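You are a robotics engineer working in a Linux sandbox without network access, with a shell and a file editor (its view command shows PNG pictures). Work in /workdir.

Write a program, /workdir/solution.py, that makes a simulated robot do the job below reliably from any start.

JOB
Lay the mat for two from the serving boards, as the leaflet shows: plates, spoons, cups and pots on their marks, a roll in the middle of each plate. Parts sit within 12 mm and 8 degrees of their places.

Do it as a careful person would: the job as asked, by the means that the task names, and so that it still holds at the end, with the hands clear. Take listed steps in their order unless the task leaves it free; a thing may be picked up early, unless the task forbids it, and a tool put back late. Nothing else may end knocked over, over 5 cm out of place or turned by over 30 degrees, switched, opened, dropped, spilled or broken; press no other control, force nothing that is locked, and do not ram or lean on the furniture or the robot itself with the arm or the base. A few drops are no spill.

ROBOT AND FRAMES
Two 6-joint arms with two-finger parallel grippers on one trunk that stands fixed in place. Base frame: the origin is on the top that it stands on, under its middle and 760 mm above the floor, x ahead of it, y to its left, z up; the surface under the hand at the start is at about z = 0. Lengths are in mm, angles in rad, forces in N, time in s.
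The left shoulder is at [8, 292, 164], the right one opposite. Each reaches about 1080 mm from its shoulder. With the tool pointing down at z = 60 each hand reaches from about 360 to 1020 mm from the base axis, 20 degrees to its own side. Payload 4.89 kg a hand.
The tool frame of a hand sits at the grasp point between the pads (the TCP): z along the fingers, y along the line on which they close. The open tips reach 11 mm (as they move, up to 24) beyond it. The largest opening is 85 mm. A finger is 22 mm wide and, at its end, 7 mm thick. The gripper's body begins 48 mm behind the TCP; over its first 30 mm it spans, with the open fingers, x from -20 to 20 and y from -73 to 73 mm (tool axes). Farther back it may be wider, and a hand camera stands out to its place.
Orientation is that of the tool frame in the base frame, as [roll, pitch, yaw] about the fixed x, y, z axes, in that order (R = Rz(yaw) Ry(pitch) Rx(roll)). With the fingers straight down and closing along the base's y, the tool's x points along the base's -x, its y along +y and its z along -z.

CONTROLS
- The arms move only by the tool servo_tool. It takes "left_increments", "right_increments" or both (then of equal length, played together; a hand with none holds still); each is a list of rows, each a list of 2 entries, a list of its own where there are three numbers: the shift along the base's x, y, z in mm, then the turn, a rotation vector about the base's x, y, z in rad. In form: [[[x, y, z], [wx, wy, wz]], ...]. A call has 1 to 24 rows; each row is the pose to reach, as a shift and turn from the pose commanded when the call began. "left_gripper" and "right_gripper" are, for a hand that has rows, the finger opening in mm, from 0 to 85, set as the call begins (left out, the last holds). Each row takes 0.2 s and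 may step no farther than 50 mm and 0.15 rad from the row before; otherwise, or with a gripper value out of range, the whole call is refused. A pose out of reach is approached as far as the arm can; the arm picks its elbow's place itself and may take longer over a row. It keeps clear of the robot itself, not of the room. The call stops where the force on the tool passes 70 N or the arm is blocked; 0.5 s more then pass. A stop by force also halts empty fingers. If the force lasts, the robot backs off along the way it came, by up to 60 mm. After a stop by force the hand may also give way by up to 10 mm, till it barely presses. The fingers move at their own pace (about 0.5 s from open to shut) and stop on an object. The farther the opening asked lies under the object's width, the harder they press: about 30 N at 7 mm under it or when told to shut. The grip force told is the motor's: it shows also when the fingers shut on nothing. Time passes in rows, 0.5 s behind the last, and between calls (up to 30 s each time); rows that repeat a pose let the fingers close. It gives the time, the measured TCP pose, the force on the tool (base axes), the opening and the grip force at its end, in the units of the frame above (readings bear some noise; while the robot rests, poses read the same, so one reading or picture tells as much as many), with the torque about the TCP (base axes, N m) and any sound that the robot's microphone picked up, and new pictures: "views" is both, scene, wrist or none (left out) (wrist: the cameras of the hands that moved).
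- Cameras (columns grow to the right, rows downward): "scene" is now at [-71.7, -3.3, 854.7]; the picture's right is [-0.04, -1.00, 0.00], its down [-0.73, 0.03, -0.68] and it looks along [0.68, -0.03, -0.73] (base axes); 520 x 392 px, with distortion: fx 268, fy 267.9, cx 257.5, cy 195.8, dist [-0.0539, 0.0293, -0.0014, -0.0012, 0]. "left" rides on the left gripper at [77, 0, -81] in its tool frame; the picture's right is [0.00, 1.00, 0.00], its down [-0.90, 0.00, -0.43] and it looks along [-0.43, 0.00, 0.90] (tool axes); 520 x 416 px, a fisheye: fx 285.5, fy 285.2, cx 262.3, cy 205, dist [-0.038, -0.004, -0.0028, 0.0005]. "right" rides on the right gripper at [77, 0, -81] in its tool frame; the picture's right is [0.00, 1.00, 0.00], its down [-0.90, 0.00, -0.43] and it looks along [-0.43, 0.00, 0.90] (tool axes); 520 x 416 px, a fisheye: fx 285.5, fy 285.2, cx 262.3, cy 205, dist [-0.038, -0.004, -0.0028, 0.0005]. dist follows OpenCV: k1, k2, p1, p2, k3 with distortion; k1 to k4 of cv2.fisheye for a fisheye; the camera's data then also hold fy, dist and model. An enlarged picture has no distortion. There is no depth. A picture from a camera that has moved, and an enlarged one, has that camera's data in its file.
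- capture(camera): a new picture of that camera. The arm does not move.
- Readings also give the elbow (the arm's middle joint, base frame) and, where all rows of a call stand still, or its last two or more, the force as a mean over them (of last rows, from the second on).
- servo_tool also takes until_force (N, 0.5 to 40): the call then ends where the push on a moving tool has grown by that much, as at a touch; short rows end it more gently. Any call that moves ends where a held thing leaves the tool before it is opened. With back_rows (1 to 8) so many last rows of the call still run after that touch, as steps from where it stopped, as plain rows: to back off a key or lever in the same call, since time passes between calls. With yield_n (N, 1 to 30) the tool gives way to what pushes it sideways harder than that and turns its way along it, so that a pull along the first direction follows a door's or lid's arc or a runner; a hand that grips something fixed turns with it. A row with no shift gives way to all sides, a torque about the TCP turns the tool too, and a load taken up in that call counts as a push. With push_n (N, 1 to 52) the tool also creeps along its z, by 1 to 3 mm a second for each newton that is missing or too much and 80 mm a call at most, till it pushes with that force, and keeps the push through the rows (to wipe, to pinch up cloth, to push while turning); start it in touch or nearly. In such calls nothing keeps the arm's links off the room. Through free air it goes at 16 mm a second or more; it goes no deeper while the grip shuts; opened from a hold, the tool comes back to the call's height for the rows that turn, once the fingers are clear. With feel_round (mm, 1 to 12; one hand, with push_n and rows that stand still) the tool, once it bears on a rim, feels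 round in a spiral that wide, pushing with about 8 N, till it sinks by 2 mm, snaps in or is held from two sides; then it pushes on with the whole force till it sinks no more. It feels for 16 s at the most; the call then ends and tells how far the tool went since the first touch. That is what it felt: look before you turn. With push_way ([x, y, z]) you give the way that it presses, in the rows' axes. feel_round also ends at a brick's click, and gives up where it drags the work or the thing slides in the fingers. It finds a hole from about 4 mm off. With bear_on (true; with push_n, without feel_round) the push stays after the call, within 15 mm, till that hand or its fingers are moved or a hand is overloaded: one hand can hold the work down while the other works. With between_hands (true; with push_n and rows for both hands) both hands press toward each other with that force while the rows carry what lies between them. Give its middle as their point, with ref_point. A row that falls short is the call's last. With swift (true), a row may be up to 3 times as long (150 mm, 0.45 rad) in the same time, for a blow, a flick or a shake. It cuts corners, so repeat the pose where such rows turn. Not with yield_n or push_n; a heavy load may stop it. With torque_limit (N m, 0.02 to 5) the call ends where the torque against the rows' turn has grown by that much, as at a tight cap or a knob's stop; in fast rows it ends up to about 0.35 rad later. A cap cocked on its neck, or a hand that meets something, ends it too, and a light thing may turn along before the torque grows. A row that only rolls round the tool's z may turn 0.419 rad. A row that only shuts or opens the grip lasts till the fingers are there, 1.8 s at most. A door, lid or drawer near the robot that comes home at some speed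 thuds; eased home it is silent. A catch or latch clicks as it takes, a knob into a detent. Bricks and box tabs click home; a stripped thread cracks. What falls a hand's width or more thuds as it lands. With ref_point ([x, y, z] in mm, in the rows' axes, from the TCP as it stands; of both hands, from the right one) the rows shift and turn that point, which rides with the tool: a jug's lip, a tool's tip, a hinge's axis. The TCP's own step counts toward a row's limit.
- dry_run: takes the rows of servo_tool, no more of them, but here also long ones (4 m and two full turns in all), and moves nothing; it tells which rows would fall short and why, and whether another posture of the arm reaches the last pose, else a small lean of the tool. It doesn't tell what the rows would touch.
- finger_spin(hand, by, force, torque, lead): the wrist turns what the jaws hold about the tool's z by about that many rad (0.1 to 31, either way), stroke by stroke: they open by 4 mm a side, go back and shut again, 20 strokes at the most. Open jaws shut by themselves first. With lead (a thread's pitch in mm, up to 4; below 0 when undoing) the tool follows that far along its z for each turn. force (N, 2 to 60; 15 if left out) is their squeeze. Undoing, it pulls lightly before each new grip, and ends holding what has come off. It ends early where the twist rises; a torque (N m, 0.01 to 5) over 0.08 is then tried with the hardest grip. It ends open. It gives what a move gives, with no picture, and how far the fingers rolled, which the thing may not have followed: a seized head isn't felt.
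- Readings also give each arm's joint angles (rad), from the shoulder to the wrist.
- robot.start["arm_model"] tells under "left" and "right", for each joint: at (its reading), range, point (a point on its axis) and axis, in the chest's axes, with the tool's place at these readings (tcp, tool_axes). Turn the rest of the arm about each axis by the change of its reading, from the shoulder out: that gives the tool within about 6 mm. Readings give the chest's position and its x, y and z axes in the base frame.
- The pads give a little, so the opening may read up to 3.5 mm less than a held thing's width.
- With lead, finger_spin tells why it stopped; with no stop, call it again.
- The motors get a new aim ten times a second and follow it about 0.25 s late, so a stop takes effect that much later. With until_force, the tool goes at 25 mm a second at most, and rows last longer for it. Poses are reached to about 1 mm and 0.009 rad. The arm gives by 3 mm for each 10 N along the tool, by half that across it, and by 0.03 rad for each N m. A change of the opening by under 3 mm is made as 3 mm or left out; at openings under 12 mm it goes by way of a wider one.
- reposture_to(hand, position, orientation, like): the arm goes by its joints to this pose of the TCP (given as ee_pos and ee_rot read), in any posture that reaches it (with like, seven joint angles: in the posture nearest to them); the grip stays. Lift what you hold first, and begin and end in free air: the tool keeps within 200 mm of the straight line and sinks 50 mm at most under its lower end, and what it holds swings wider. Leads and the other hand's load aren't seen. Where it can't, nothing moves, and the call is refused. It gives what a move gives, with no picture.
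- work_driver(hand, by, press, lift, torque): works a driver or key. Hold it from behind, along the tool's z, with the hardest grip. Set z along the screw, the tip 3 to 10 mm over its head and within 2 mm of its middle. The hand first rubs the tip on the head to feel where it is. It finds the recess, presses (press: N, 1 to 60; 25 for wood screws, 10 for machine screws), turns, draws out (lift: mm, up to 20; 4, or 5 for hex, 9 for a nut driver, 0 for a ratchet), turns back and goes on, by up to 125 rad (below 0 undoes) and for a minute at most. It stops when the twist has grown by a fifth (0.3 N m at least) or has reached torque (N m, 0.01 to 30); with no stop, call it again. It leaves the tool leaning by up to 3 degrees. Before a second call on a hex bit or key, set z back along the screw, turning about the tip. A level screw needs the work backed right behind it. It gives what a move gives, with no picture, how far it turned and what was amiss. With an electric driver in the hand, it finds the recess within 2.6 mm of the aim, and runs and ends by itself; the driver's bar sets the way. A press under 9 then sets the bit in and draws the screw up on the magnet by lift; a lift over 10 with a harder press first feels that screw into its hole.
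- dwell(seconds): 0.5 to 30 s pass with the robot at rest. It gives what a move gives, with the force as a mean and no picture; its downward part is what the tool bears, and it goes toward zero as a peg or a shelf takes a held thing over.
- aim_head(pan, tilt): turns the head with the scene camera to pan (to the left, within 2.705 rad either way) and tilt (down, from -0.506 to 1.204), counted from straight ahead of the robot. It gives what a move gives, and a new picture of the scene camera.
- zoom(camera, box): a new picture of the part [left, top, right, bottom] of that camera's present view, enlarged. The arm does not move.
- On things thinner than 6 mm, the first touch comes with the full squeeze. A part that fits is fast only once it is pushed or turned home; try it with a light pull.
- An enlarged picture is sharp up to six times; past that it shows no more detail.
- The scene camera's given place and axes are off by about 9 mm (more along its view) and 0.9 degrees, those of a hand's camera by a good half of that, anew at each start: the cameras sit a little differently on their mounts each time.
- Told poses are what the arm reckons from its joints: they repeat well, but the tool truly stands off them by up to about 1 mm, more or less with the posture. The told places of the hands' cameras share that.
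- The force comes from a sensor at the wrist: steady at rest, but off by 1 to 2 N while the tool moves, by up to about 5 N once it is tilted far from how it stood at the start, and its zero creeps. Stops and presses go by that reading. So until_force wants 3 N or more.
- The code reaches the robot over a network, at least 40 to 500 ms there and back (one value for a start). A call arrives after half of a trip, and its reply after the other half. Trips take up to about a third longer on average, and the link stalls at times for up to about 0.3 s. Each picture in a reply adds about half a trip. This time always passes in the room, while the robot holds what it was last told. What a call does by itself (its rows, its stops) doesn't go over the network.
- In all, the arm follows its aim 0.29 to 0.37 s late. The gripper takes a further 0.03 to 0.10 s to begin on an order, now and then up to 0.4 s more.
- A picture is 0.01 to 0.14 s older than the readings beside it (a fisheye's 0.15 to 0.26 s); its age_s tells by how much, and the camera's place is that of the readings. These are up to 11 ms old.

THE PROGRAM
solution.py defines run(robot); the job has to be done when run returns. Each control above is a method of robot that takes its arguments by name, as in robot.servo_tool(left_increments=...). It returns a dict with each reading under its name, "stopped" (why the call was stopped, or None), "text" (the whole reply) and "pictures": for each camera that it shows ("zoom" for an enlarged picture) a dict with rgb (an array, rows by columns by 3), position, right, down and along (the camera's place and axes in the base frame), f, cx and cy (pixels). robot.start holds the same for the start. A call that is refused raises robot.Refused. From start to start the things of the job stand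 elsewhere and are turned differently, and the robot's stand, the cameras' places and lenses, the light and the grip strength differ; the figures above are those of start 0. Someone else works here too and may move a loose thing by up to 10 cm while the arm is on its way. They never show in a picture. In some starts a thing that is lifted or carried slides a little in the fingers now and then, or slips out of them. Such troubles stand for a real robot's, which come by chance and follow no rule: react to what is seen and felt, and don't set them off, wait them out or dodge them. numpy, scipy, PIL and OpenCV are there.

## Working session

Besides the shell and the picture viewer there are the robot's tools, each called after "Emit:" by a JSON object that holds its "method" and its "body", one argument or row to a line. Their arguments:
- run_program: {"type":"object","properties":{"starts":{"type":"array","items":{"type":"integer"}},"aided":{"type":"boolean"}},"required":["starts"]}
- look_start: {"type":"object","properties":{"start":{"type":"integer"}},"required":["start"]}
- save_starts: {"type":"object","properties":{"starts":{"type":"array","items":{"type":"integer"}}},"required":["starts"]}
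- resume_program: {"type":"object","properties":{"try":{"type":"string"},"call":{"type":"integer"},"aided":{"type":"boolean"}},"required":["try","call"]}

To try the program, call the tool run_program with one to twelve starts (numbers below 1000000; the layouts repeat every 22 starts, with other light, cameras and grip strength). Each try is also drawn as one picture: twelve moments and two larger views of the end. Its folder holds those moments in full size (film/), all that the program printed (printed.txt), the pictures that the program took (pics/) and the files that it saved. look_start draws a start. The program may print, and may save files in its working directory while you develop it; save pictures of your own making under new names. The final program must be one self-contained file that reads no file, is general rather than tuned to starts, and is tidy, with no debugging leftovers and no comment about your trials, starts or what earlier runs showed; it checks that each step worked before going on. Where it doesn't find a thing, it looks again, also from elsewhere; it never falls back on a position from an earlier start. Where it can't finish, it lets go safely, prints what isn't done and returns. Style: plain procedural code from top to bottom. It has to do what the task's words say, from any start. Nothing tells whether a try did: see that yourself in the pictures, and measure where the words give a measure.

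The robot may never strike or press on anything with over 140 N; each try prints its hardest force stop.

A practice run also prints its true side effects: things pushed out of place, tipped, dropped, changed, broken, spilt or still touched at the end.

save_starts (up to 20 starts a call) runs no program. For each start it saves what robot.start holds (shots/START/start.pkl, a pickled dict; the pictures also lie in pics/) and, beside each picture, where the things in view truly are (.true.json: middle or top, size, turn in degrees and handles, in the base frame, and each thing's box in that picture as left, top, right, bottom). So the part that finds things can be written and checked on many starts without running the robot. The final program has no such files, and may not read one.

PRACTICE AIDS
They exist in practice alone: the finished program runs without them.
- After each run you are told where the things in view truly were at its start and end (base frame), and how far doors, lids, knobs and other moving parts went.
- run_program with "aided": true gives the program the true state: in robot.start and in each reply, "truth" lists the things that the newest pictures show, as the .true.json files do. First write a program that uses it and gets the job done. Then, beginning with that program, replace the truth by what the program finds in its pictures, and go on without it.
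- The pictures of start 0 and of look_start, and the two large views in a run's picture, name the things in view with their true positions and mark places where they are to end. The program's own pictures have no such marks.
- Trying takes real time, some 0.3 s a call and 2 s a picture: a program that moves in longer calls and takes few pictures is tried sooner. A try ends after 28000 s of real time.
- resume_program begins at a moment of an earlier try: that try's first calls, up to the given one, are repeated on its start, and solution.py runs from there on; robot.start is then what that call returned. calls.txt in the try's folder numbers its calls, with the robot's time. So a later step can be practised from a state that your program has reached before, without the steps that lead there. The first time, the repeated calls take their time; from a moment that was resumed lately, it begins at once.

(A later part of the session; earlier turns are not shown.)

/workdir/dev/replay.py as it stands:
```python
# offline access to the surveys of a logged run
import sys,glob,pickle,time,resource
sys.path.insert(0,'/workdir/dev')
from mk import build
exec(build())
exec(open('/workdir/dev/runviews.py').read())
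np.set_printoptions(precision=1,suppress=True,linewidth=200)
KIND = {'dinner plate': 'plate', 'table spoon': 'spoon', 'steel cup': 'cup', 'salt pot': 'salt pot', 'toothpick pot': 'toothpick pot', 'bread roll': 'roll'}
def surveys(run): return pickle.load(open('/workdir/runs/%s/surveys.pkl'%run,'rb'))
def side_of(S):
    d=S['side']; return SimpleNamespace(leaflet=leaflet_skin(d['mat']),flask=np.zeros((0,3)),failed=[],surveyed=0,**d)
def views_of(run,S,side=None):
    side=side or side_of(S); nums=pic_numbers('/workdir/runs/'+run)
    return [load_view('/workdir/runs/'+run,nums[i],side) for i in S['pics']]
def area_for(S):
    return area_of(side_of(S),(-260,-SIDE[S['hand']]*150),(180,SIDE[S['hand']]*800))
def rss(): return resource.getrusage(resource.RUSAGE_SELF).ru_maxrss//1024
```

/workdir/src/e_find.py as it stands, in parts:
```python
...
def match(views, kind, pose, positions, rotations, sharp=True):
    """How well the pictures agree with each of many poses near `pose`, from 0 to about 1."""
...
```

Emit:
{"method": "run_program", "body": {
  "starts": [1,3,142,143,144,145,146,147,148,149]
}}

```text
start 1: the simulator could not run this start; take another

start 3: the simulator could not run this start; take another

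start 142: the program ran to its end; ended at 1095 s after 451 calls; force stops 0; side effects: none; picture: runs/065_start142/film.png
truly, at the start (base frame, mm): dinner plate middle [645.0, -608.0, 22.0], turned 88.0 degrees; table spoon middle [761.0, -380.0, 14.0], turned -82.0 degrees; steel cup middle [894.0, -366.0, 44.0], turned 80.0 degrees; bread roll middle [855.0, -480.0, 28.0], turned 180.0 degrees; salt pot middle [876.0, -600.0, 45.0], turned 116.0 degrees; dinner plate middle [620.0, 458.0, 22.0], turned 0.0 degrees; table spoon middle [720.0, 305.0, 16.0], turned 180.0 degrees; steel cup middle [582.0, 225.0, 25.0], turned 156.0 degrees; bread roll middle [806.0, 505.0, 28.0], turned -27.0 degrees; toothpick pot middle [787.0, 407.0, 45.0], turned -88.0 degrees; table laying leaflet middle [535.0, -40.0, 143.0], turned 90.0 degrees; left serving board middle [725.0, -510.0, 4.0], turned 90.0 degrees; bag of rolls middle [253.0, 80.0, 30.0]; pot holder middle [292.0, 287.0, 9.0]; printed table mat middle [760.0, -40.0, 2.0], turned 90.0 degrees; bag of snacks middle [296.0, -96.0, 32.0]
truly, at the end (base frame, mm): dinner plate middle [785.0, -224.0, 18.0], turned 104.0 degrees; table spoon middle [798.0, -77.0, 12.0], turned 180.0 degrees; steel cup middle [651.0, -76.0, 40.0], turned 104.0 degrees; bread roll middle [786.0, -225.0, 27.0], turned 91.0 degrees; salt pot middle [642.0, -317.0, 41.0], turned 130.0 degrees; dinner plate middle [788.0, 80.0, 18.0], turned 30.0 degrees; table spoon middle [798.0, 223.0, 12.0], turned 180.0 degrees; steel cup middle [650.0, 221.0, 40.0], turned 43.0 degrees; bread roll middle [787.0, 76.0, 27.0], turned 90.0 degrees; toothpick pot middle [641.0, -1.0, 41.0], turned -107.0 degrees; orange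 flask middle [600.0, 655.0, 124.0], turned -90.0 degrees; left serving board middle [725.0, -510.0, 4.0], turned 90.0 degrees; right serving board middle [740.0, 430.0, 4.0], turned 90.0 degrees; red cloth middle [408.0, -651.0, 13.0], its own corners [[357.0, -520.0, 3.0], [330.0, -669.0, 6.0], [351.0, -742.0, 23.0], [466.0, -549.0, 21.0]], 51% lying open
the mat is laid

start 143: the program ran to its end; ended at 838 s after 371 calls; force stops 0; side effects: none; picture: runs/065_start143/film.png
truly, at the start (base frame, mm): dinner plate middle [665.0, -663.0, 22.0], turned 170.0 degrees; table spoon middle [643.0, -482.0, 16.0], turned -1.0 degrees; steel cup middle [883.0, -481.0, 44.0], turned 2.0 degrees; bread roll middle [884.0, -596.0, 28.0], turned -159.0 degrees; salt pot middle [799.0, -489.0, 45.0], turned -106.0 degrees; dinner plate middle [690.0, 363.0, 22.0], turned 90.0 degrees; table spoon middle [702.0, 142.0, 14.0], turned 114.0 degrees; steel cup middle [872.0, 198.0, 44.0], turned 174.0 degrees; bread roll middle [903.0, 301.0, 28.0], turned -11.0 degrees; toothpick pot middle [801.0, 182.0, 45.0], turned 166.0 degrees; table laying leaflet middle [535.0, -140.0, 143.0], turned 90.0 degrees; printed table mat middle [760.0, -140.0, 2.0], turned 90.0 degrees; left serving board middle [720.0, -614.0, 4.0], turned 89.0 degrees; toothpick tube middle [263.0, -311.0, 11.0], turned -44.0 degrees; toothpick middle [262.0, -312.0, 7.0], turned -133.0 degrees; lid middle [249.0, -326.0, 11.0], turned -44.0 degrees
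truly, at the end (base frame, mm): dinner plate middle [788.0, -318.0, 18.0], turned 156.0 degrees; table spoon middle [800.0, -175.0, 12.0], turned 180.0 degrees; steel cup middle [653.0, -176.0, 40.0], turned 23.0 degrees; bread roll middle [788.0, -319.0, 27.0], turned 89.0 degrees; salt pot middle [643.0, -417.0, 41.0], turned -99.0 degrees; dinner plate middle [785.0, -24.0, 18.0], turned 148.0 degrees; table spoon middle [799.0, 125.0, 12.0], turned 180.0 degrees; steel cup middle [652.0, 123.0, 40.0], turned 165.0 degrees; bread roll middle [786.0, -24.0, 27.0], turned 91.0 degrees; toothpick pot middle [642.0, -102.0, 41.0], turned 159.0 degrees; orange flask middle [600.0, 555.0, 124.0], turned -90.0 degrees; left serving board middle [720.0, -614.0, 4.0], turned 89.0 degrees; right serving board middle [740.0, 330.0, 4.0], turned 90.0 degrees
the mat is laid

start 144: the program ran to its end; ended at 834 s after 392 calls; force stops 0; side effects: none; picture: runs/065_start144/film.png
truly, at the start (base frame, mm): dinner plate middle [675.0, -543.0, 22.0], turned 90.0 degrees; table spoon middle [705.0, -385.0, 16.0], turned 180.0 degrees; steel cup middle [874.0, -349.0, 43.0], turned 76.0 degrees; bread roll middle [855.0, -480.0, 28.0], turned 180.0 degrees; salt pot middle [847.0, -637.0, 45.0], turned 111.0 degrees; dinner plate middle [690.0, 463.0, 22.0], turned 90.0 degrees; table spoon middle [692.0, 246.0, 14.0], turned 109.0 degrees; steel cup middle [882.0, 302.0, 44.0], turned 95.0 degrees; bread roll middle [925.0, 448.0, 25.0], turned -78.0 degrees; toothpick pot middle [857.0, 545.0, 45.0], turned -130.0 degrees; table laying leaflet middle [535.0, -40.0, 143.0], turned 90.0 degrees; left serving board middle [725.0, -510.0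, 4.0], turned 90.0 degrees; red cloth middle [408.0, -651.0, 13.0], its own corners [[357.0, -520.0, 3.0], [330.0, -669.0, 6.0], [351.0, -742.0, 23.0], [466.0, -549.0, 21.0]], 51% lying open; printed table mat middle [760.0, -40.0, 2.0], turned 90.0 degrees; bag of rolls middle [253.0, 80.0, 30.0]; bag of snacks middle [296.0, -96.0, 32.0]
truly, at the end (base frame, mm): dinner plate middle [787.0, -226.0, 18.0], turned 106.0 degrees; table spoon middle [798.0, -77.0, 12.0], turned 180.0 degrees; steel cup middle [652.0, -76.0, 40.0], turned 119.0 degrees; bread roll middle [787.0, -224.0, 27.0], turned 91.0 degrees; salt pot middle [643.0, -317.0, 41.0], turned 127.0 degrees; dinner plate middle [787.0, 82.0, 18.0], turned 136.0 degrees; table spoon middle [799.0, 224.0, 12.0], turned 179.0 degrees; steel cup middle [654.0, 223.0, 40.0], turned 95.0 degrees; bread roll middle [789.0, 80.0, 27.0], turned 91.0 degrees; toothpick pot middle [643.0, -1.0, 41.0], turned -163.0 degrees; left serving board middle [725.0, -510.0, 4.0], turned 90.0 degrees; right serving board middle [740.0, 430.0, 4.0], turned 90.0 degrees
the plate is not where it was seen; looking again
the mat is laid

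start 145: the program ran to its end; ended at 818 s after 362 calls; force stops 0; side effects: none; picture: runs/065_start145/film.png
truly, at the start (base frame, mm): dinner plate middle [675.0, -543.0, 22.0], turned 90.0 degrees; table spoon middle [644.0, -335.0, 13.0], turned -41.0 degrees; steel cup middle [877.0, -366.0, 44.0], turned 23.0 degrees; bread roll middle [855.0, -480.0, 28.0], turned -180.0 degrees; salt pot middle [773.0, -374.0, 45.0], turned -20.0 degrees; dinner plate middle [690.0, 463.0, 22.0], turned 90.0 degrees; table spoon middle [676.0, 276.0, 13.0], turned -162.0 degrees; steel cup middle [899.0, 282.0, 44.0], turned 145.0 degrees; bread roll middle [869.0, 422.0, 28.0], turned -177.0 degrees; toothpick pot middle [891.0, 558.0, 45.0], turned -169.0 degrees; table laying leaflet middle [535.0, -40.0, 143.0], turned 90.0 degrees; left serving board middle [725.0, -510.0, 4.0], turned 90.0 degrees; printed table mat middle [760.0, -40.0, 2.0], turned 90.0 degrees; right serving board middle [740.0, 430.0, 4.0], turned 90.0 degrees; pot holder middle [292.0, 287.0, 9.0]
truly, at the end (base frame, mm): dinner plate middle [784.0, -225.0, 18.0], turned 105.0 degrees; table spoon middle [798.0, -77.0, 12.0], turned 180.0 degrees; steel cup middle [651.0, -76.0, 40.0], turned 43.0 degrees; bread roll middle [785.0, -226.0, 27.0], turned 91.0 degrees; salt pot middle [641.0, -316.0, 41.0], turned -14.0 degrees; dinner plate middle [785.0, 81.0, 18.0], turned 63.0 degrees; table spoon middle [802.0, 223.0, 12.0], turned 179.0 degrees; steel cup middle [651.0, 225.0, 40.0], turned 133.0 degrees; bread roll middle [785.0, 78.0, 27.0], turned 89.0 degrees; toothpick pot middle [641.0, -1.0, 41.0], turned 151.0 degrees; left serving board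 middle [725.0, -510.0, 4.0], turned 90.0 degrees; right serving board middle [740.0, 430.0, 4.0], turned 90.0 degrees; red cloth middle [408.0, -651.0, 13.0], its own corners [[357.0, -520.0, 3.0], [331.0, -669.0, 6.0], [351.0, -742.0, 23.0], [466.0, -549.0, 21.0]], 51% lying open
the plate is not where it was seen; looking again
the mat is laid

start 146: the program ran to its end; ended at 1028 s after 456 calls; force stops 0; side effects: none; picture: runs/065_start146/film.png
truly, at the start (base frame, mm): dinner plate middle [675.0, -543.0, 22.0], turned 90.0 degrees; table spoon middle [705.0, -385.0, 16.0], turned 180.0 degrees; steel cup middle [842.0, -343.0, 42.0], turned 0.0 degrees; bread roll middle [908.0, -477.0, 26.0], turned 145.0 degrees; salt pot middle [859.0, -643.0, 45.0], turned -48.0 degrees; dinner plate middle [618.0, 484.0, 22.0], turned -3.0 degrees; table spoon middle [689.0, 316.0, 16.0], turned 179.0 degrees; steel cup middle [862.0, 315.0, 44.0], turned -3.0 degrees; bread roll middle [862.0, 486.0, 28.0], turned -168.0 degrees; toothpick pot middle [856.0, 560.0, 45.0], turned 60.0 degrees; table laying leaflet middle [535.0, -40.0, 143.0], turned 90.0 degrees; printed table mat middle [760.0, -40.0, 2.0], turned 90.0 degrees; red cloth middle [408.0, -651.0, 13.0], its own corners [[357.0, -520.0, 3.0], [330.0, -669.0, 6.0], [351.0, -742.0, 23.0], [466.0, -549.0, 21.0]], 51% lying open; spoon middle [425.0, -875.0, 8.0], turned 90.0 degrees; steel plate middle [109.0, -655.0, 19.0], turned -90.0 degrees; steel plate middle [109.0, -655.0, 14.0], turned -90.0 degrees
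truly, at the end (base frame, mm): dinner plate middle [785.0, -225.0, 18.0], turned 91.0 degrees; table spoon middle [798.0, -76.0, 12.0], turned -180.0 degrees; steel cup middle [653.0, -76.0, 40.0], turned 24.0 degrees; bread roll middle [785.0, -224.0, 27.0], turned 92.0 degrees; salt pot middle [641.0, -317.0, 41.0], turned -26.0 degrees; dinner plate middle [785.0, 80.0, 18.0], turned 56.0 degrees; table spoon middle [799.0, 223.0, 12.0], turned 178.0 degrees; steel cup middle [653.0, 223.0, 40.0], turned -3.0 degrees; bread roll middle [788.0, 79.0, 27.0], turned 90.0 degrees; toothpick pot middle [640.0, -6.0, 41.0], turned -178.0 degrees; right serving board middle [712.0, 441.0, 4.0], turned 89.0 degrees; left serving board middle [725.0, -510.0, 4.0], turned 90.0 degrees
the left hand was held up on its way (stopped in row 13 (left hand): the held thing left the tool; the commanded pose is now the measured one); looking again
the left hand was held up on its way (stopped in row 13 (left hand): the held thing left the tool; the commanded pose is now the measured one); looking again
the mat is laid

start 147: the program ran to its end; ended at 743 s after 339 calls; force stops 0; side effects: none; picture: runs/065_start147/film.png
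truly, at the start (base frame, mm): dinner plate middle [675.0, -593.0, 22.0], turned 90.0 degrees; table spoon middle [705.0, -435.0, 16.0], turned 180.0 degrees; steel cup middle [876.0, -403.0, 43.0], turned 118.0 degrees; bread roll middle [879.0, -585.0, 28.0], turned 132.0 degrees; salt pot middle [886.0, -673.0, 45.0], turned 11.0 degrees; dinner plate middle [666.0, 407.0, 22.0], turned -179.0 degrees; table spoon middle [673.0, 210.0, 13.0], turned 34.0 degrees; steel cup middle [836.0, 267.0, 44.0], turned -151.0 degrees; bread roll middle [870.0, 350.0, 28.0], turned 180.0 degrees; toothpick pot middle [880.0, 451.0, 45.0], turned 36.0 degrees; table laying leaflet middle [535.0, -90.0, 143.0], turned 90.0 degrees; printed table mat middle [760.0, -90.0, 2.0], turned 90.0 degrees; right serving board middle [740.0, 380.0, 4.0], turned 90.0 degrees; bag of snacks middle [296.0, -146.0, 32.0]; toothpick tube middle [263.0, -261.0, 11.0], turned -44.0 degrees; lid middle [249.0, -276.0, 11.0], turned -44.0 degrees
truly, at the end (base frame, mm): dinner plate middle [786.0, -276.0, 18.0], turned 105.0 degrees; table spoon middle [799.0, -128.0, 12.0], turned 179.0 degrees; steel cup middle [653.0, -126.0, 40.0], turned 144.0 degrees; bread roll middle [785.0, -275.0, 27.0], turned 89.0 degrees; salt pot middle [641.0, -366.0, 41.0], turned 29.0 degrees; dinner plate middle [782.0, 30.0, 18.0], turned -121.0 degrees; table spoon middle [796.0, 174.0, 12.0], turned 180.0 degrees; steel cup middle [651.0, 175.0, 40.0], turned -158.0 degrees; bread roll middle [783.0, 28.0, 27.0], turned 89.0 degrees; toothpick pot middle [641.0, -50.0, 41.0], turned -9.0 degrees; orange flask middle [600.0, 605.0, 124.0], turned -90.0 degrees; left serving board middle [725.0,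 -560.0, 4.0], turned 90.0 degrees; right serving board middle [740.0, 380.0, 4.0], turned 90.0 degrees; red cloth middle [408.0, -701.0, 13.0], its own corners [[357.0, -570.0, 3.0], [330.0, -719.0, 6.0], [351.0, -792.0, 23.0], [466.0, -599.0, 21.0]], 51% lying open
the mat is laid

start 148: the program ran to its end; ended at 954 s after 369 calls; force stops 0; side effects: none; picture: runs/065_start148/film.png
truly, at the start (base frame, mm): dinner plate middle [658.0, -592.0, 22.0], turned 170.0 degrees; table spoon middle [753.0, -367.0, 13.0], turned 37.0 degrees; steel cup middle [884.0, -409.0, 44.0], turned -171.0 degrees; bread roll middle [912.0, -495.0, 25.0], turned -3.0 degrees; salt pot middle [828.0, -545.0, 45.0], turned -110.0 degrees; dinner plate middle [690.0, 463.0, 22.0], turned 90.0 degrees; table spoon middle [720.0, 305.0, 16.0], turned 180.0 degrees; steel cup middle [883.0, 287.0, 44.0], turned -13.0 degrees; bread roll middle [870.0, 400.0, 28.0], turned 180.0 degrees; toothpick pot middle [902.0, 478.0, 45.0], turned -161.0 degrees; table laying leaflet middle [535.0, -40.0, 143.0], turned 90.0 degrees; left serving board middle [725.0, -510.0, 4.0], turned 90.0 degrees; printed table mat middle [760.0, -40.0, 2.0], turned 90.0 degrees; bag of rolls middle [253.0, 80.0, 30.0]; pot holder middle [292.0, 287.0, 9.0]; bag of snacks middle [296.0, -96.0, 32.0]
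truly, at the end (base frame, mm): dinner plate middle [786.0, -224.0, 18.0], turned -175.0 degrees; table spoon middle [799.0, -76.0, 12.0], turned 180.0 degrees; steel cup middle [651.0, -77.0, 40.0], turned -137.0 degrees; bread roll middle [788.0, -225.0, 27.0], turned 93.0 degrees; salt pot middle [644.0, -318.0, 41.0], turned -86.0 degrees; dinner plate middle [785.0, 81.0, 18.0], turned 135.0 degrees; table spoon middle [798.0, 223.0, 12.0], turned 179.0 degrees; steel cup middle [652.0, 222.0, 40.0], turned -23.0 degrees; bread roll middle [785.0, 78.0, 27.0], turned 89.0 degrees; toothpick pot middle [643.0, -1.0, 41.0], turned 168.0 degrees; left serving board middle [725.0, -510.0, 4.0], turned 90.0 degrees; right serving board middle [740.0, 430.0, 4.0], turned 90.0 degrees
the roll is not where it was seen; looking again
the mat is laid

start 149: the program ran to its end; ended at 2002 s after 880 calls; force stops 0; side effects: place roll on the floor; picture: runs/065_start149/film.png
truly, at the start (base frame, mm): dinner plate middle [675.0, -543.0, 22.0], turned 90.0 degrees; table spoon middle [667.0, -387.0, 16.0], turned -4.0 degrees; steel cup middle [879.0, -352.0, 43.0], turned -176.0 degrees; bread roll middle [855.0, -480.0, 28.0], turned 180.0 degrees; salt pot middle [892.0, -557.0, 45.0], turned -155.0 degrees; dinner plate middle [690.0, 463.0, 22.0], turned 90.0 degrees; table spoon middle [660.0, 267.0, 10.0], turned 1.0 degrees; steel cup middle [907.0, 323.0, 44.0], turned 152.0 degrees; bread roll middle [870.0, 400.0, 28.0], turned 180.0 degrees; toothpick pot middle [833.0, 632.0, 18.0], turned 3.0 degrees; table laying leaflet middle [535.0, -40.0, 143.0], turned 90.0 degrees; left serving board middle [725.0, -510.0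, 4.0], turned 90.0 degrees; bag of rolls middle [253.0, 80.0, 30.0]; pot holder middle [292.0, 287.0, 9.0]; printed table mat middle [760.0, -40.0, 2.0], turned 90.0 degrees; bag of snacks middle [296.0, -96.0, 32.0]
truly, at the end (base frame, mm): dinner plate middle [788.0, -228.0, 18.0], turned 104.0 degrees; table spoon middle [800.0, -79.0, 12.0], turned 180.0 degrees; steel cup middle [651.0, -78.0, 40.0], turned -80.0 degrees; bread roll middle [786.0, -226.0, 27.0], turned 90.0 degrees; salt pot middle [642.0, -317.0, 41.0], turned -140.0 degrees; dinner plate middle [788.0, 78.0, 18.0], turned 1.0 degrees; table spoon middle [799.0, 223.0, 12.0], turned 179.0 degrees; steel cup middle [653.0, 224.0, 40.0], turned 141.0 degrees; bread roll middle [1160.0, 294.0, -740.0], turned 169.0 degrees; toothpick pot middle [640.0, -2.0, 41.0], turned 111.0 degrees; left serving board middle [725.0, -510.0, 4.0], turned 90.0 degrees; right serving board middle [740.0, 430.0, 4.0], turned 90.0 degrees; red cloth middle [408.0, -651.0, 13.0], its own corners [[357.0, -520.0, 3.0], [330.0, -669.0, 6.0], [351.0, -742.0, 23.0], [466.0, -549.0, 21.0]], 51% lying open
the right hand was held up on its way (stopped in row 12 (right hand): the held thing left the tool; the commanded pose is now the measured one); looking again
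the left hand was held up on its way (stopped in row 8 (left hand): the held thing left the tool; the commanded pose is now the measured one); looking again
the left roll is not to be seen; looking again
the left roll is not to be seen; looking again
the left roll is not to be seen; looking again
the left roll is not to be seen; looking again
not done: roll (left)
```

View /workdir/runs/065_start149/film.png

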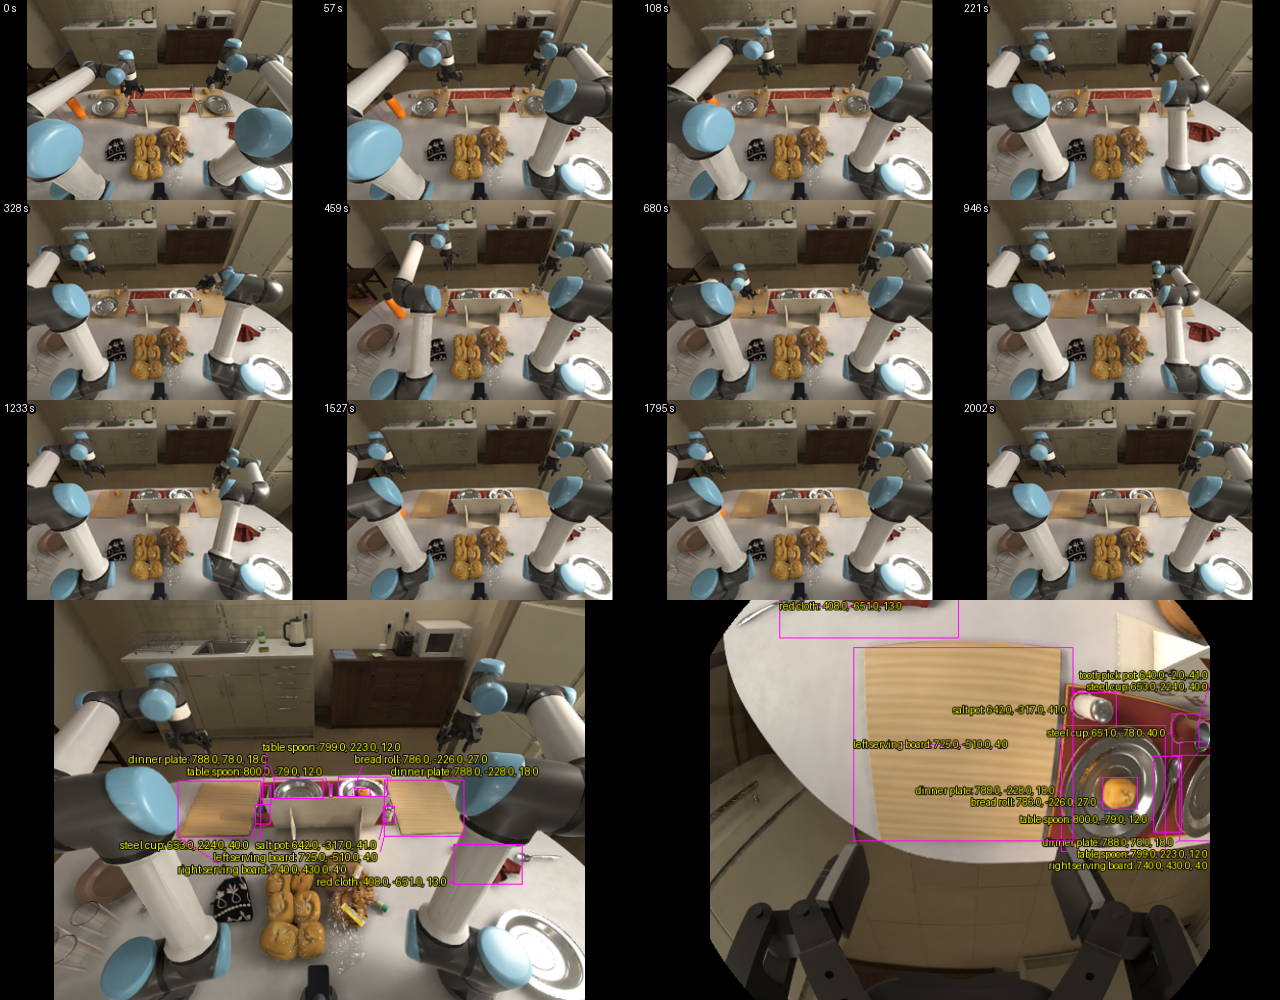

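```bash
cd /workdir && ls runs/065_start149 runs/065_start149/film; ls runs/065_start149/pics | wc -l; grep -n "left the tool" runs/065_start149/calls.txt | cut -c1-300; head -5 runs/065_start149/calls.txt | cut -c1-400
```

```text
runs/065_start149:
calls.txt
film
film.png
pics
printed.txt
solution.py

runs/065_start149/film:
00_0s.png
01_57s.png
02_108s.png
03_221s.png
04_328s.png
05_459s.png
06_680s.png
07_946s.png
08_1233s.png
09_1527s.png
10_1795s.png
11_2002s.png
714
1 1.6 s servo_tool
2 3.5 s servo_tool
3 6.1 s servo_tool
4 6.2 s capture
5 8.8 s servo_tool
```

```bash
cd /workdir && awk '$2>1230 && $2<1480' runs/065_start149/calls.txt | tr '\n' ';' | cut -c1-5000; echo; ls runs/065_start149/pics | grep png | tail -130 | tr '\n' ' '; cat dev/log.py
```

```text
508 1233.5 s servo_tool;509 1235.5 s servo_tool;510 1235.5 s capture;511 1238.9 s servo_tool;512 1240.5 s servo_tool;513 1243.0 s servo_tool;514 1245.6 s servo_tool;515 1249.9 s servo_tool;516 1255.0 s servo_tool;517 1256.7 s servo_tool;518 1259.1 s servo_tool;519 1263.4 s servo_tool;520 1263.4 s zoom;521 1266.0 s servo_tool;522 1266.0 s zoom;523 1269.6 s servo_tool;524 1269.6 s zoom;525 1272.4 s servo_tool;526 1272.4 s zoom;527 1275.0 s servo_tool;528 1275.0 s zoom;529 1278.5 s servo_tool;530 1278.6 s zoom;531 1280.7 s servo_tool;532 1280.8 s zoom;533 1286.7 s servo_tool;534 1289.6 s servo_tool;535 1289.7 s capture;536 1293.0 s servo_tool;537 1294.7 s servo_tool;538 1296.3 s servo_tool;539 1298.8 s servo_tool;540 1301.0 s servo_tool;541 1305.3 s servo_tool;542 1309.1 s servo_tool;543 1310.8 s servo_tool;544 1313.6 s servo_tool;545 1317.5 s servo_tool;546 1317.5 s zoom;547 1320.1 s servo_tool;548 1320.2 s zoom;549 1323.7 s servo_tool;550 1323.7 s zoom;551 1326.5 s servo_tool;552 1326.5 s zoom;553 1329.0 s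 servo_tool;554 1329.1 s zoom;555 1332.6 s servo_tool;556 1332.7 s zoom;557 1334.8 s servo_tool;558 1334.9 s zoom;559 1340.1 s servo_tool;560 1343.2 s servo_tool;561 1343.2 s capture;562 1346.6 s servo_tool;563 1348.3 s servo_tool;564 1349.9 s servo_tool;565 1352.4 s servo_tool;566 1354.4 s servo_tool;567 1355.4 s dwell;568 1356.5 s dwell;569 1357.5 s dwell;570 1358.6 s dwell;571 1359.7 s dwell;572 1360.7 s dwell;573 1361.8 s dwell;574 1362.8 s dwell;575 1363.9 s dwell;576 1364.9 s dwell;577 1366.0 s dwell;578 1367.0 s dwell;579 1368.7 s servo_tool;580 1371.0 s servo_tool;581 1373.8 s servo_tool;582 1374.0 s zoom;583 1376.5 s servo_tool;584 1376.6 s zoom;585 1380.1 s servo_tool;586 1380.2 s zoom;587 1382.9 s servo_tool;588 1383.0 s zoom;589 1385.5 s servo_tool;590 1385.5 s zoom;591 1389.1 s servo_tool;592 1389.1 s zoom;593 1391.3 s servo_tool;594 1391.3 s zoom;595 1394.2 s servo_tool;596 1394.3 s zoom;597 1396.7 s servo_tool;598 1396.7 s zoom;599 1400.2 s servo_tool;600 1400.3 s zoom;601 1403.0 s servo_tool;602 1403.1 s zoom;603 1405.6 s servo_tool;604 1405.7 s zoom;605 1409.2 s servo_tool;606 1409.3 s zoom;607 1411.4 s servo_tool;608 1411.5 s zoom;609 1423.4 s servo_tool;610 1423.4 s zoom;611 1426.2 s servo_tool;612 1426.2 s zoom;613 1429.1 s servo_tool;614 1429.2 s zoom;615 1431.9 s servo_tool;616 1432.0 s zoom;617 1435.5 s servo_tool;618 1435.6 s zoom;619 1448.8 s servo_tool;620 1448.9 s zoom;621 1451.4 s servo_tool;622 1451.5 s zoom;623 1455.0 s servo_tool;624 1455.1 s zoom;625 1457.8 s servo_tool;626 1457.9 s zoom;627 1460.4 s servo_tool;628 1460.5 s zoom;629 1464.0 s servo_tool;630 1464.1 s zoom;631 1466.2 s servo_tool;632 1466.3 s zoom;

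674_zoom.png 676_zoom.png 678_zoom.png 680_zoom.png 682_zoom.png 684_zoom.png 686_zoom.png 688_zoom.png 690_zoom.png 692_zoom.png 694_zoom.png 696_zoom.png 698_zoom.png 700_zoom.png 702_zoom.png 704_zoom.png 707_zoom.png 709_zoom.png 711_zoom.png 713_zoom.png 715_zoom.png 717_zoom.png 719_zoom.png 721_zoom.png 723_zoom.png 725_zoom.png 727_zoom.png 729_zoom.png 731_zoom.png 733_zoom.png 735_zoom.png 737_zoom.png 739_zoom.png 741_zoom.png 743_zoom.png 745_zoom.png 747_zoom.png 750_zoom.png 752_zoom.png 754_zoom.png 756_zoom.png 758_zoom.png 760_zoom.png 762_zoom.png 764_zoom.png 766_zoom.png 768_zoom.png 770_zoom.png 772_zoom.png 774_zoom.png 776_zoom.png 778_zoom.png 780_zoom.png 782_zoom.png 784_zoom.png 786_zoom.png 788_zoom.png 790_zoom.png 792_zoom.png 795_zoom.png 797_zoom.png 799_zoom.png 801_zoom.png 803_zoom.png 805_zoom.png 807_zoom.png 809_zoom.png 811_zoom.png 813_zoom.png 815_zoom.png 817_zoom.png 819_zoom.png 821_zoom.png 823_zoom.png 825_zoom.png 827_zoom.png 829_zoom.png 831_zoom.png 834_zoom.png 836_zoom.png 838_zoom.png 840_zoom.png 842_zoom.png 844_zoom.png 846_zoom.png 848_zoom.png 850_zoom.png 852_zoom.png 854_zoom.png 856_zoom.png 858_zoom.png 860_zoom.png 862_zoom.png 864_zoom.png 866_zoom.png 868_zoom.png 870_zoom.png 872_zoom.png 874_zoom.png 876_zoom.png 878_zoom.png 880_zoom.png 883_zoom.png 885_zoom.png 887_zoom.png 889_zoom.png 891_zoom.png 893_zoom.png 895_zoom.png 897_zoom.png 899_zoom.png 901_zoom.png 903_zoom.png 905_zoom.png 907_zoom.png 909_zoom.png 911_zoom.png 913_zoom.png 915_zoom.png 917_zoom.png 919_zoom.png 921_zoom.png 923_zoom.png 925_zoom.png 927_zoom.png 929_zoom.png 932_zoom.png 934_zoom.png 936_zoom.png 938_zoom.png 

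# ---- development logging
import pickle as _pk, time as _time
np.set_printoptions(precision=1, suppress=True, linewidth=200)
_LOG = open("log.txt", "w")
_TRUTH = {}
_KIND = {'dinner plate': 'plate', 'table spoon': 'spoon', 'steel cup': 'cup', 'salt pot': 'salt pot', 'toothpick pot': 'toothpick pot', 'bread roll': 'roll'}
_N = [0]
_SEEN = []
def _log(*a):
    _LOG.write(" ".join(["[%d]" % _N[0]] + [str(x) for x in a]) + "\n"); _LOG.flush()
class _Robot:
    def __init__(self, r):
        self.r = r; self.start = r.start; self.Refused = r.Refused
    def __getattr__(self, name):
        f = getattr(self.r, name)
        def g(**k):
            _N[0] += 1
            out = f(**k)
            if out.get("truth"):
                _SEEN.extend(out["truth"])
            if name == "servo_tool":
                h = "left" if "left_increments" in k else "right"
                if out["stopped"] or "until_force" in k or (h + "_gripper" in k and len(k[h + "_increments"]) == 4) or "sound" in out["text"].lower() or np.linalg.norm(out[h + "_force"]) > 4:
                    _log("    servo", h[0], len(k[h + "_increments"]), "uf", k.get("until_force"), "pos", np.array(out[h + "_ee_pos"]), "F", np.array(out[h + "_force"]), "w", out[h + "_width"], "ff", out[h + "_finger_force"], "|", (out["stopped"] or "")[:70], [l for l in out["text"].splitlines() if "sound" in l.lower()])
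            return out
        return g
_locate, _carry_out, _run, _set_fingers, _fit_print, _refine, _find, _holds = locate, carry_out, run, set_fingers, fit_print, refine, find, holds
_LAST = [None]
def refine(*a):
    r = _refine(*a); _LAST[0] = r if _LAST[0] is None or r.score > _LAST[0].score else _LAST[0]
    return r
_SC = {}
def find(views, kind, *a):
    _LAST[0] = None
    r = _find(views, kind, *a); _SC[kind] = r.score
    return r
def fit_print(*a):
    r = _fit_print(*a); _log("  print", r[0] * [1, 1, 1, 1000], r[1], "%.2f" % r[2]); return r
def locate(job, hand, views):
    t0 = _time.process_time()
    _locate(job, hand, views)
    side = job.sides[hand]; _T = list({(t["name"], tuple(t["centre"])): t for t in _SEEN}.values())
    _log("  locate", hand, "%.1fs" % (_time.process_time() - t0), "clock", job.readings["clock"], "board", side.board, "flask", len(side.flask))
    for key in MARKS:
        if key[0] != hand: continue
        if key not in job.parts:
            _log("     MISSING", key, _SC.get(key[1])); continue
        p, r = job.parts[key]
        T = [t for t in _SEEN if _KIND.get(t["name"]) == key[1] and t["centre"][0] > 450]
        T = [t for t in T if np.hypot(*(np.array(t["centre"]) - p)[:2]) < 60]
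        e = ""
        if T:
            t = T[-1]; e = "err %s yaw %.1f tilt %d" % (p - t["centre"], wrap(np.degrees(yaw_of(r[:, 0])) - t["yaw"], 360) if key[1] in ("spoon", "roll") else 0, t["tilt"])
        _log("     %-13s" % key[1], p, "yaw %.1f tilt %.0f sc %.2f" % (np.degrees(yaw_of(r[:, 0])), np.degrees(np.arccos(min(r[2, 2], 1))), _SC[key[1]] or 0), "ON" if on_mark(job, key) else "  ", e)
    _SEEN.clear()
    _SURVEYS.append(dict(hand=hand, pics=[v.number for v in views], side=dict(mat=side.mat, correction=side.correction, white=side.white, board=side.board), parts=dict(job.parts), truth=_T))
    _pk.dump(_SURVEYS, open("surveys.pkl", "wb"))
def carry_out(job, plan):
    t = compose(plan.start, plan.grip); u = compose(plan.goal, plan.grip)
    _log("MOVE", plan.key, "cost %.0f" % plan.cost, plan.start[0], "->", plan.goal[0], "tool", t[0], (t[1][:, 2] * 10), u[0], u[1][:, 2] * 10, "lift %.0f" % (plan.path[0][0, 2] - t[0][2]))
    try:
        _carry_out(job, plan)
    except Trouble as e:
        _log("TROUBLE", e); raise
_SURVEYS = []
_P = [0]
_take_view = take_view
def take_view(*a, **k):
    v = _take_view(*a, **k); _P[0] += 1; v.number = _P[0]; return v
_still = still_there
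def still_there(job, key):
    _LAST[0] = None
    r = _still(job, key); _log("    close look", r, _LAST[0].pose[0] - job.parts[key][0], "%.2f" % _LAST[0].score); return r
def holds(job, h):
    r = _holds(job, h)
    if not r: _log("    holds", r, job.readings[h + "_width"], job.readings[h + "_finger_force"], np.array(job.readings[h + "_force"]), np.array(job.readings[h + "_wrist_torque"]) * 100)
    return r
def run(robot):
    _run(_Robot(robot))
```

```bash
cd /workdir && ls runs/065_start149/pics | grep -v zoom | grep png | tr '\n' ' '; cat dev/ends.py | head -40
```

```text
000_left.png 000_right.png 000_scene.png 005_right.png 054_left.png 100_right.png 142_right.png 172_left.png 224_right.png 253_left.png 302_left.png 349_right.png 412_right.png 449_right.png 476_left.png 512_left.png 559_right.png 584_right.png 611_left.png # one row per run: the parts in the last pictures.  ends.py 'glob' [out]
exec(open('/workdir/dev/crop.py').read().split("if __name__")[0])
import os
rows=[]
for d in sorted(sum((glob.glob('/workdir/runs/'+p) for p in sys.argv[1].split(',')),[])):
    run=os.path.basename(d)
    if not os.path.exists(d+'/calls.txt') or not os.path.exists(d+'/surveys.pkl'): continue
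    SS=surveys(run); row=[]
    for hand in SIDE:
        S=[s for s in SS if s['hand']==hand][-1]; S['pics']=S['pics'][:7]; views=views_of(run,S)
        for key in MARKS:
            if key[0]!=hand or key[1]=='plate': continue
            x,y,_=MARKS[key]; p=from_frame(S['side']['mat'],[x-(55 if key[1]=='spoon' else 0),y,PARTS[key[1]].size[2]])
            def q(v):
                c=project(v,p); return length(c-260)/260+2*length(unit(p-v.place)[:2])
            v=min(views,key=q); row.append(crops([v],p,48,140,cols=1))
    im=np.hstack(row); cv2.putText(im,run,(2,12),0,0.45,(0,255,255),1); rows.append(im)
cv2.imwrite('/workdir/v/'+(sys.argv[2] if len(sys.argv)>2 else 'ends.png'),np.vstack(rows))
```

```bash
cd /workdir && python - <<'E'
import cv2,numpy as np,glob
d='runs/065_start149/pics/'
fs=['608_zoom','609_zoom','610_zoom','611_left','612_zoom','613_zoom','614_zoom','615_zoom','616_zoom','617_zoom','618_zoom','619_zoom']
import os
allf=sorted(os.path.basename(f)[:-4] for f in glob.glob(d+'*.png'))
i=allf.index('611_left')
sel=allf[i-4:i+8]
print(sel)
ims=[]
for f in sel:
    im=cv2.resize(cv2.imread(d+f+'.png'),(400,360)); cv2.putText(im,f,(4,16),0,0.6,(0,255,255),2); ims.append(im)
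cv2.imwrite('v/s149.png',np.vstack([np.hstack(ims[k:k+4]) for k in (0,4,8)]))
E
```

```text
['602_zoom', '604_zoom', '606_zoom', '608_zoom', '611_left', '633_zoom', '635_zoom', '637_zoom', '639_zoom', '641_zoom', '643_zoom', '645_zoom']
```

View /workdir/v/s149.png

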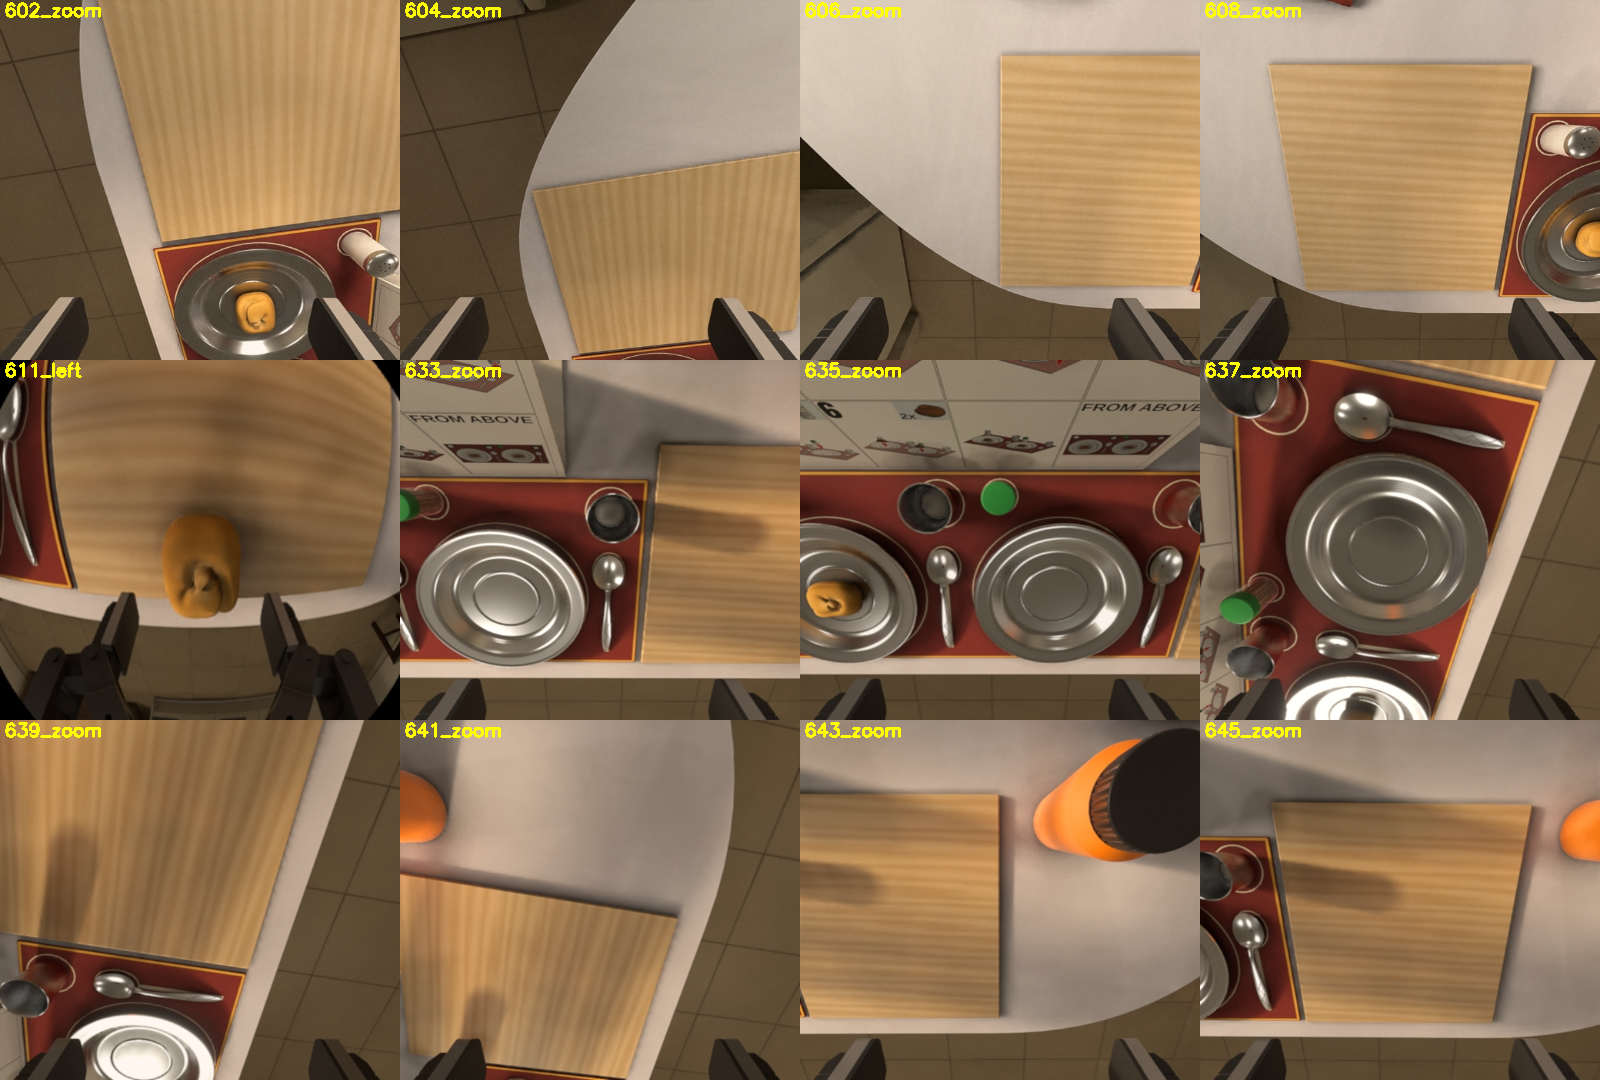

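```bash
cd /workdir && cat dev/t_drop.py | head -30; ls runs | wc -l; python - <<'E'
import glob,re,os
for f in sorted(glob.glob('/workdir/runs/*/log.txt')):
    L=open(f).read().splitlines()
    run=f.split('/')[-2]
    if int(run[:3])<30: continue
    for i,l in enumerate(L):
        if 'TROUBLE' in l and ('left the tool' in l or 'slipped' in l):
            mv=[k for k in range(i) if 'MOVE' in L[k]]
            if not mv: continue
            m=L[mv[-1]]
            kind=re.search(r"\('(\w+)', '([\w ]+)'\)",m)
            sv=[x for x in L[mv[-1]:i] if 'left the tool' in x and 'servo' in x]
            pos=re.search(r'pos \[(.*?)\]',sv[-1]).group(1) if sv else None
            nxt=[x for x in L[i:i+14] if re.match(r'\[\d+\]\s+(MISSING.*)?'+kind.group(2),x) or ('MISSING' in x and kind.group(2) in x)]
            print(run,kind.group(1)[0],kind.group(2),'from',re.search(r'cost \d+ \[(.*?)\]',m).group(1),m[m.index('lift'):],'| at',pos,'|',nxt[0].split(kind.group(2))[1].strip()[:60] if nxt else None)
E
```

```text
# find the dropped parts offline and compare with the truth:  t_drop.py [kinds,...] [runs glob]
import sys,os
exec(open('/workdir/dev/replay.py').read())
from multiprocessing import Pool
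cv2.setNumThreads(1)
def cases(pattern):
    out=[]
    for d in sorted(sum((glob.glob('/workdir/runs/'+p) for p in pattern.split(',')),[])):
        run=os.path.basename(d); SS=surveys(run)
        for i,S in enumerate(SS):
            if S.get('final'): out.append((run,i))
    return out
def truths(run,i):
    SS=surveys(run); T={}
    for S in [s for s in SS if s.get('final')]:
        for t in S['truth']:
            if t['name'] in KIND and t['centre'][0]>350 and abs(t['centre'][1]-S['side']['mat'][1])<800:
                T[(t['name'],tuple(np.round(np.array(t['centre'])/8)))]=t
    res={}
    for kind in PARTS:
        L=sorted([t for t in T.values() if KIND[t['name']]==kind],key=lambda t:t['centre'][1])
        if L: res[kind]=L[0] if SS[i]['hand']=='right' else L[-1]
    return res
def work(a):
    run,i,kinds,n=a; S=surveys(run)[i]; S['pics']=S['pics'][:n]; side=side_of(S); views=views_of(run,S,side); T=truths(run,i); out=[]
    E=dict(surveys(run)[S['hand']=='left']); E['pics']=E['pics'][1:8]; earlier=views_of(run,E,side)
    for hand,kind in MARKS:
        if hand!=S['hand'] or kind not in kinds or kind not in T: continue
        t=T[kind]; t0=time.process_time()
        old=E['parts'].get((hand,kind),(np.zeros(3),))[0]
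177
033_start72 r roll from  853.2 -479.2   28.9 lift 70 | at  853.4 -479.6  105.3 | [ 852.3 -478.8   28.3] yaw -179.0 tilt 0 sc 0.46
033_start72 l roll from 888.5 370.1  28.  lift 70 | at 888.1 369.3 104.2 | ') 0.04438453270377497
033_start74 l spoon from 704.3 195.1  14.5 lift 45 | at 714.9 187.3  80.  | [701.9 193.2  12.8] yaw -31.0 tilt 0 sc 0.30
033_start81 r roll from  878.1 -584.7   28.3 lift 70 | at  878.4 -584.2  100.6 | [ 877.1 -585.3   28.1] yaw 131.2 tilt 0 sc 0.51
033_start81 r roll from  877.1 -585.3   28.1 lift 70 | at  876.9 -585.1  103.7 | [ 876.6 -585.3   27.6] yaw 131.5 tilt 0 sc 0.48
033_start81 l roll from 869.9 349.8  27.5 lift 70 | at 870.  349.8  93.5 | [870.3 349.8  27.4] yaw -179.0 tilt 0 sc 0.55
033_start81 l roll from 870.3 349.8  27.4 lift 70 | at 870.4 350.   98.4 | [869.9 349.7  27. ] yaw -178.8 tilt 0 sc 0.54
043_start58 r cup from  840.9 -342.    43.  lift 70 | at  847.  -439.   129.3 | ') 0.21750743882279286
043_start58 r spoon from  704.8 -386.1   14.5 lift 110 | at  736.2 -281.8  145.  | [ 781.4 -341.5   18.7] yaw -151.0 tilt 0 sc 0.20
043_start85 l toothpick pot from 855.4 543.8  44.  lift 100 | at 777.7 344.  160.2 | [820.1 346.6  26.2] yaw -55.2 tilt 90 sc 0.21
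043_start87 l toothpick pot from 855.4 536.4  42.8 lift 100 | at 797.5 391.1 158.8 | [767.2 463.3  26.6] yaw 146.1 tilt 90 sc 0.36
048_start14 r spoon from  706.1 -386.4   14.4 lift 70 | at  706.4 -386.1  100.7 | [ 718.8 -387.9   14.4] yaw 179.9 tilt 0 sc 0.43    err [ 0.8
050_start6 l roll from 877.9 237.4  27.4 lift 43 | at 878.5 236.9  36.2 | [888.8 222.8  30.7] yaw 102.1 tilt 180 sc 0.22    err [-1.2 
050_start6 l roll from 888.8 222.8  30.7 lift 60 | at None | [888.4 227.1  30.9] yaw 102.4 tilt 180 sc 0.23    err [-0.6 
050_start6 l roll from 888.4 227.1  30.9 lift 40 | at None | [888.3 228.1  30.8] yaw 102.4 tilt 0 sc 0.23    err [-0.7  1
050_start6 l roll from 783.   77.6  26.2 lift 64 | at 784.6 100.3  76.8 | [783.1  81.9  27.2] yaw 85.8 tilt 180 sc 0.28    err [ 0.1 -
050_start6 l roll from 783.1  81.9  27.2 lift 63 | at None | [770.7 100.7  29.7] yaw 84.0 tilt 180 sc 0.27    err [-1.3  
054_start17 r cup from  824.4 -582.9   30.9 lift 81 | at None | [ 830.3 -584.6   32.8] yaw 88.2 tilt 90 sc 0.19
054_start8 l roll from 846.2 239.5  17.6 lift 119 | at 826.7 158.8 151.7 | ') 0.044899844555930275
055_start58 l spoon from 733.5 397.6  14.7 lift 130 | at 732.9 397.3 165.8 | [743.9 393.7  14. ] yaw 165.9 tilt 0 sc 0.35
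058_start13 l roll from 867.6 423.6  28.4 lift 70 | at 846.6 338.3 106.  | [869.  453.3  33.4] yaw -161.6 tilt 74 sc 0.45    err [-1.  
060_start13 r cup from  828.9 -602.6   44.  lift 25 | at  837.7 -584.    73.2 | [ 839.6 -561.5   33.5] yaw -97.1 tilt 90 sc 0.37    err [-0.
060_start13 l roll from 869.6 454.1  31.5 lift 25 | at 813.4 445.3  64.7 | [815.2 450.2  28.7] yaw -176.2 tilt 0 sc 0.61    err [-0.8  
062_start109 l toothpick pot from 851.5 537.3  44.1 lift 100 | at 785.9 371.2 159.9 | [589.5 302.6  25.3] yaw -78.1 tilt 90 sc 0.50
062_start112 l spoon from 722.  279.6  13.  lift 70 | at 722.7 279.3 105.3 | [689.3 273.5  10.5] yaw 0.5 tilt 12 sc 0.41
062_start118 r salt pot from  886.3 -653.7   45.5 lift 45 | at  692.3 -466.9  108.3 | [ 702.1 -469.2   45.6] yaw 0.6 tilt 0 sc 0.43
063_start122 r cup from  872.7 -348.    43.6 lift 100 | at  872.7 -345.9  156.2 | [ 874.5 -412.5   33. ] yaw -88.2 tilt 90 sc 0.27
064_start140 l cup from 890.3 200.8  44.3 lift 45 | at 773.3 164.2 105.1 | [848.5 167.8  44.2] yaw -11.7 tilt 7 sc 0.32
```

```bash
cd /workdir && cat > solution.py <<'E'
def run(robot):
    print(robot.start["text"])
    r = robot.capture(camera="left")
    r = robot.dwell(seconds=0.5)
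    print(r["text"])
    r = robot.capture(camera="left")
E
```

```text
(no output)
```

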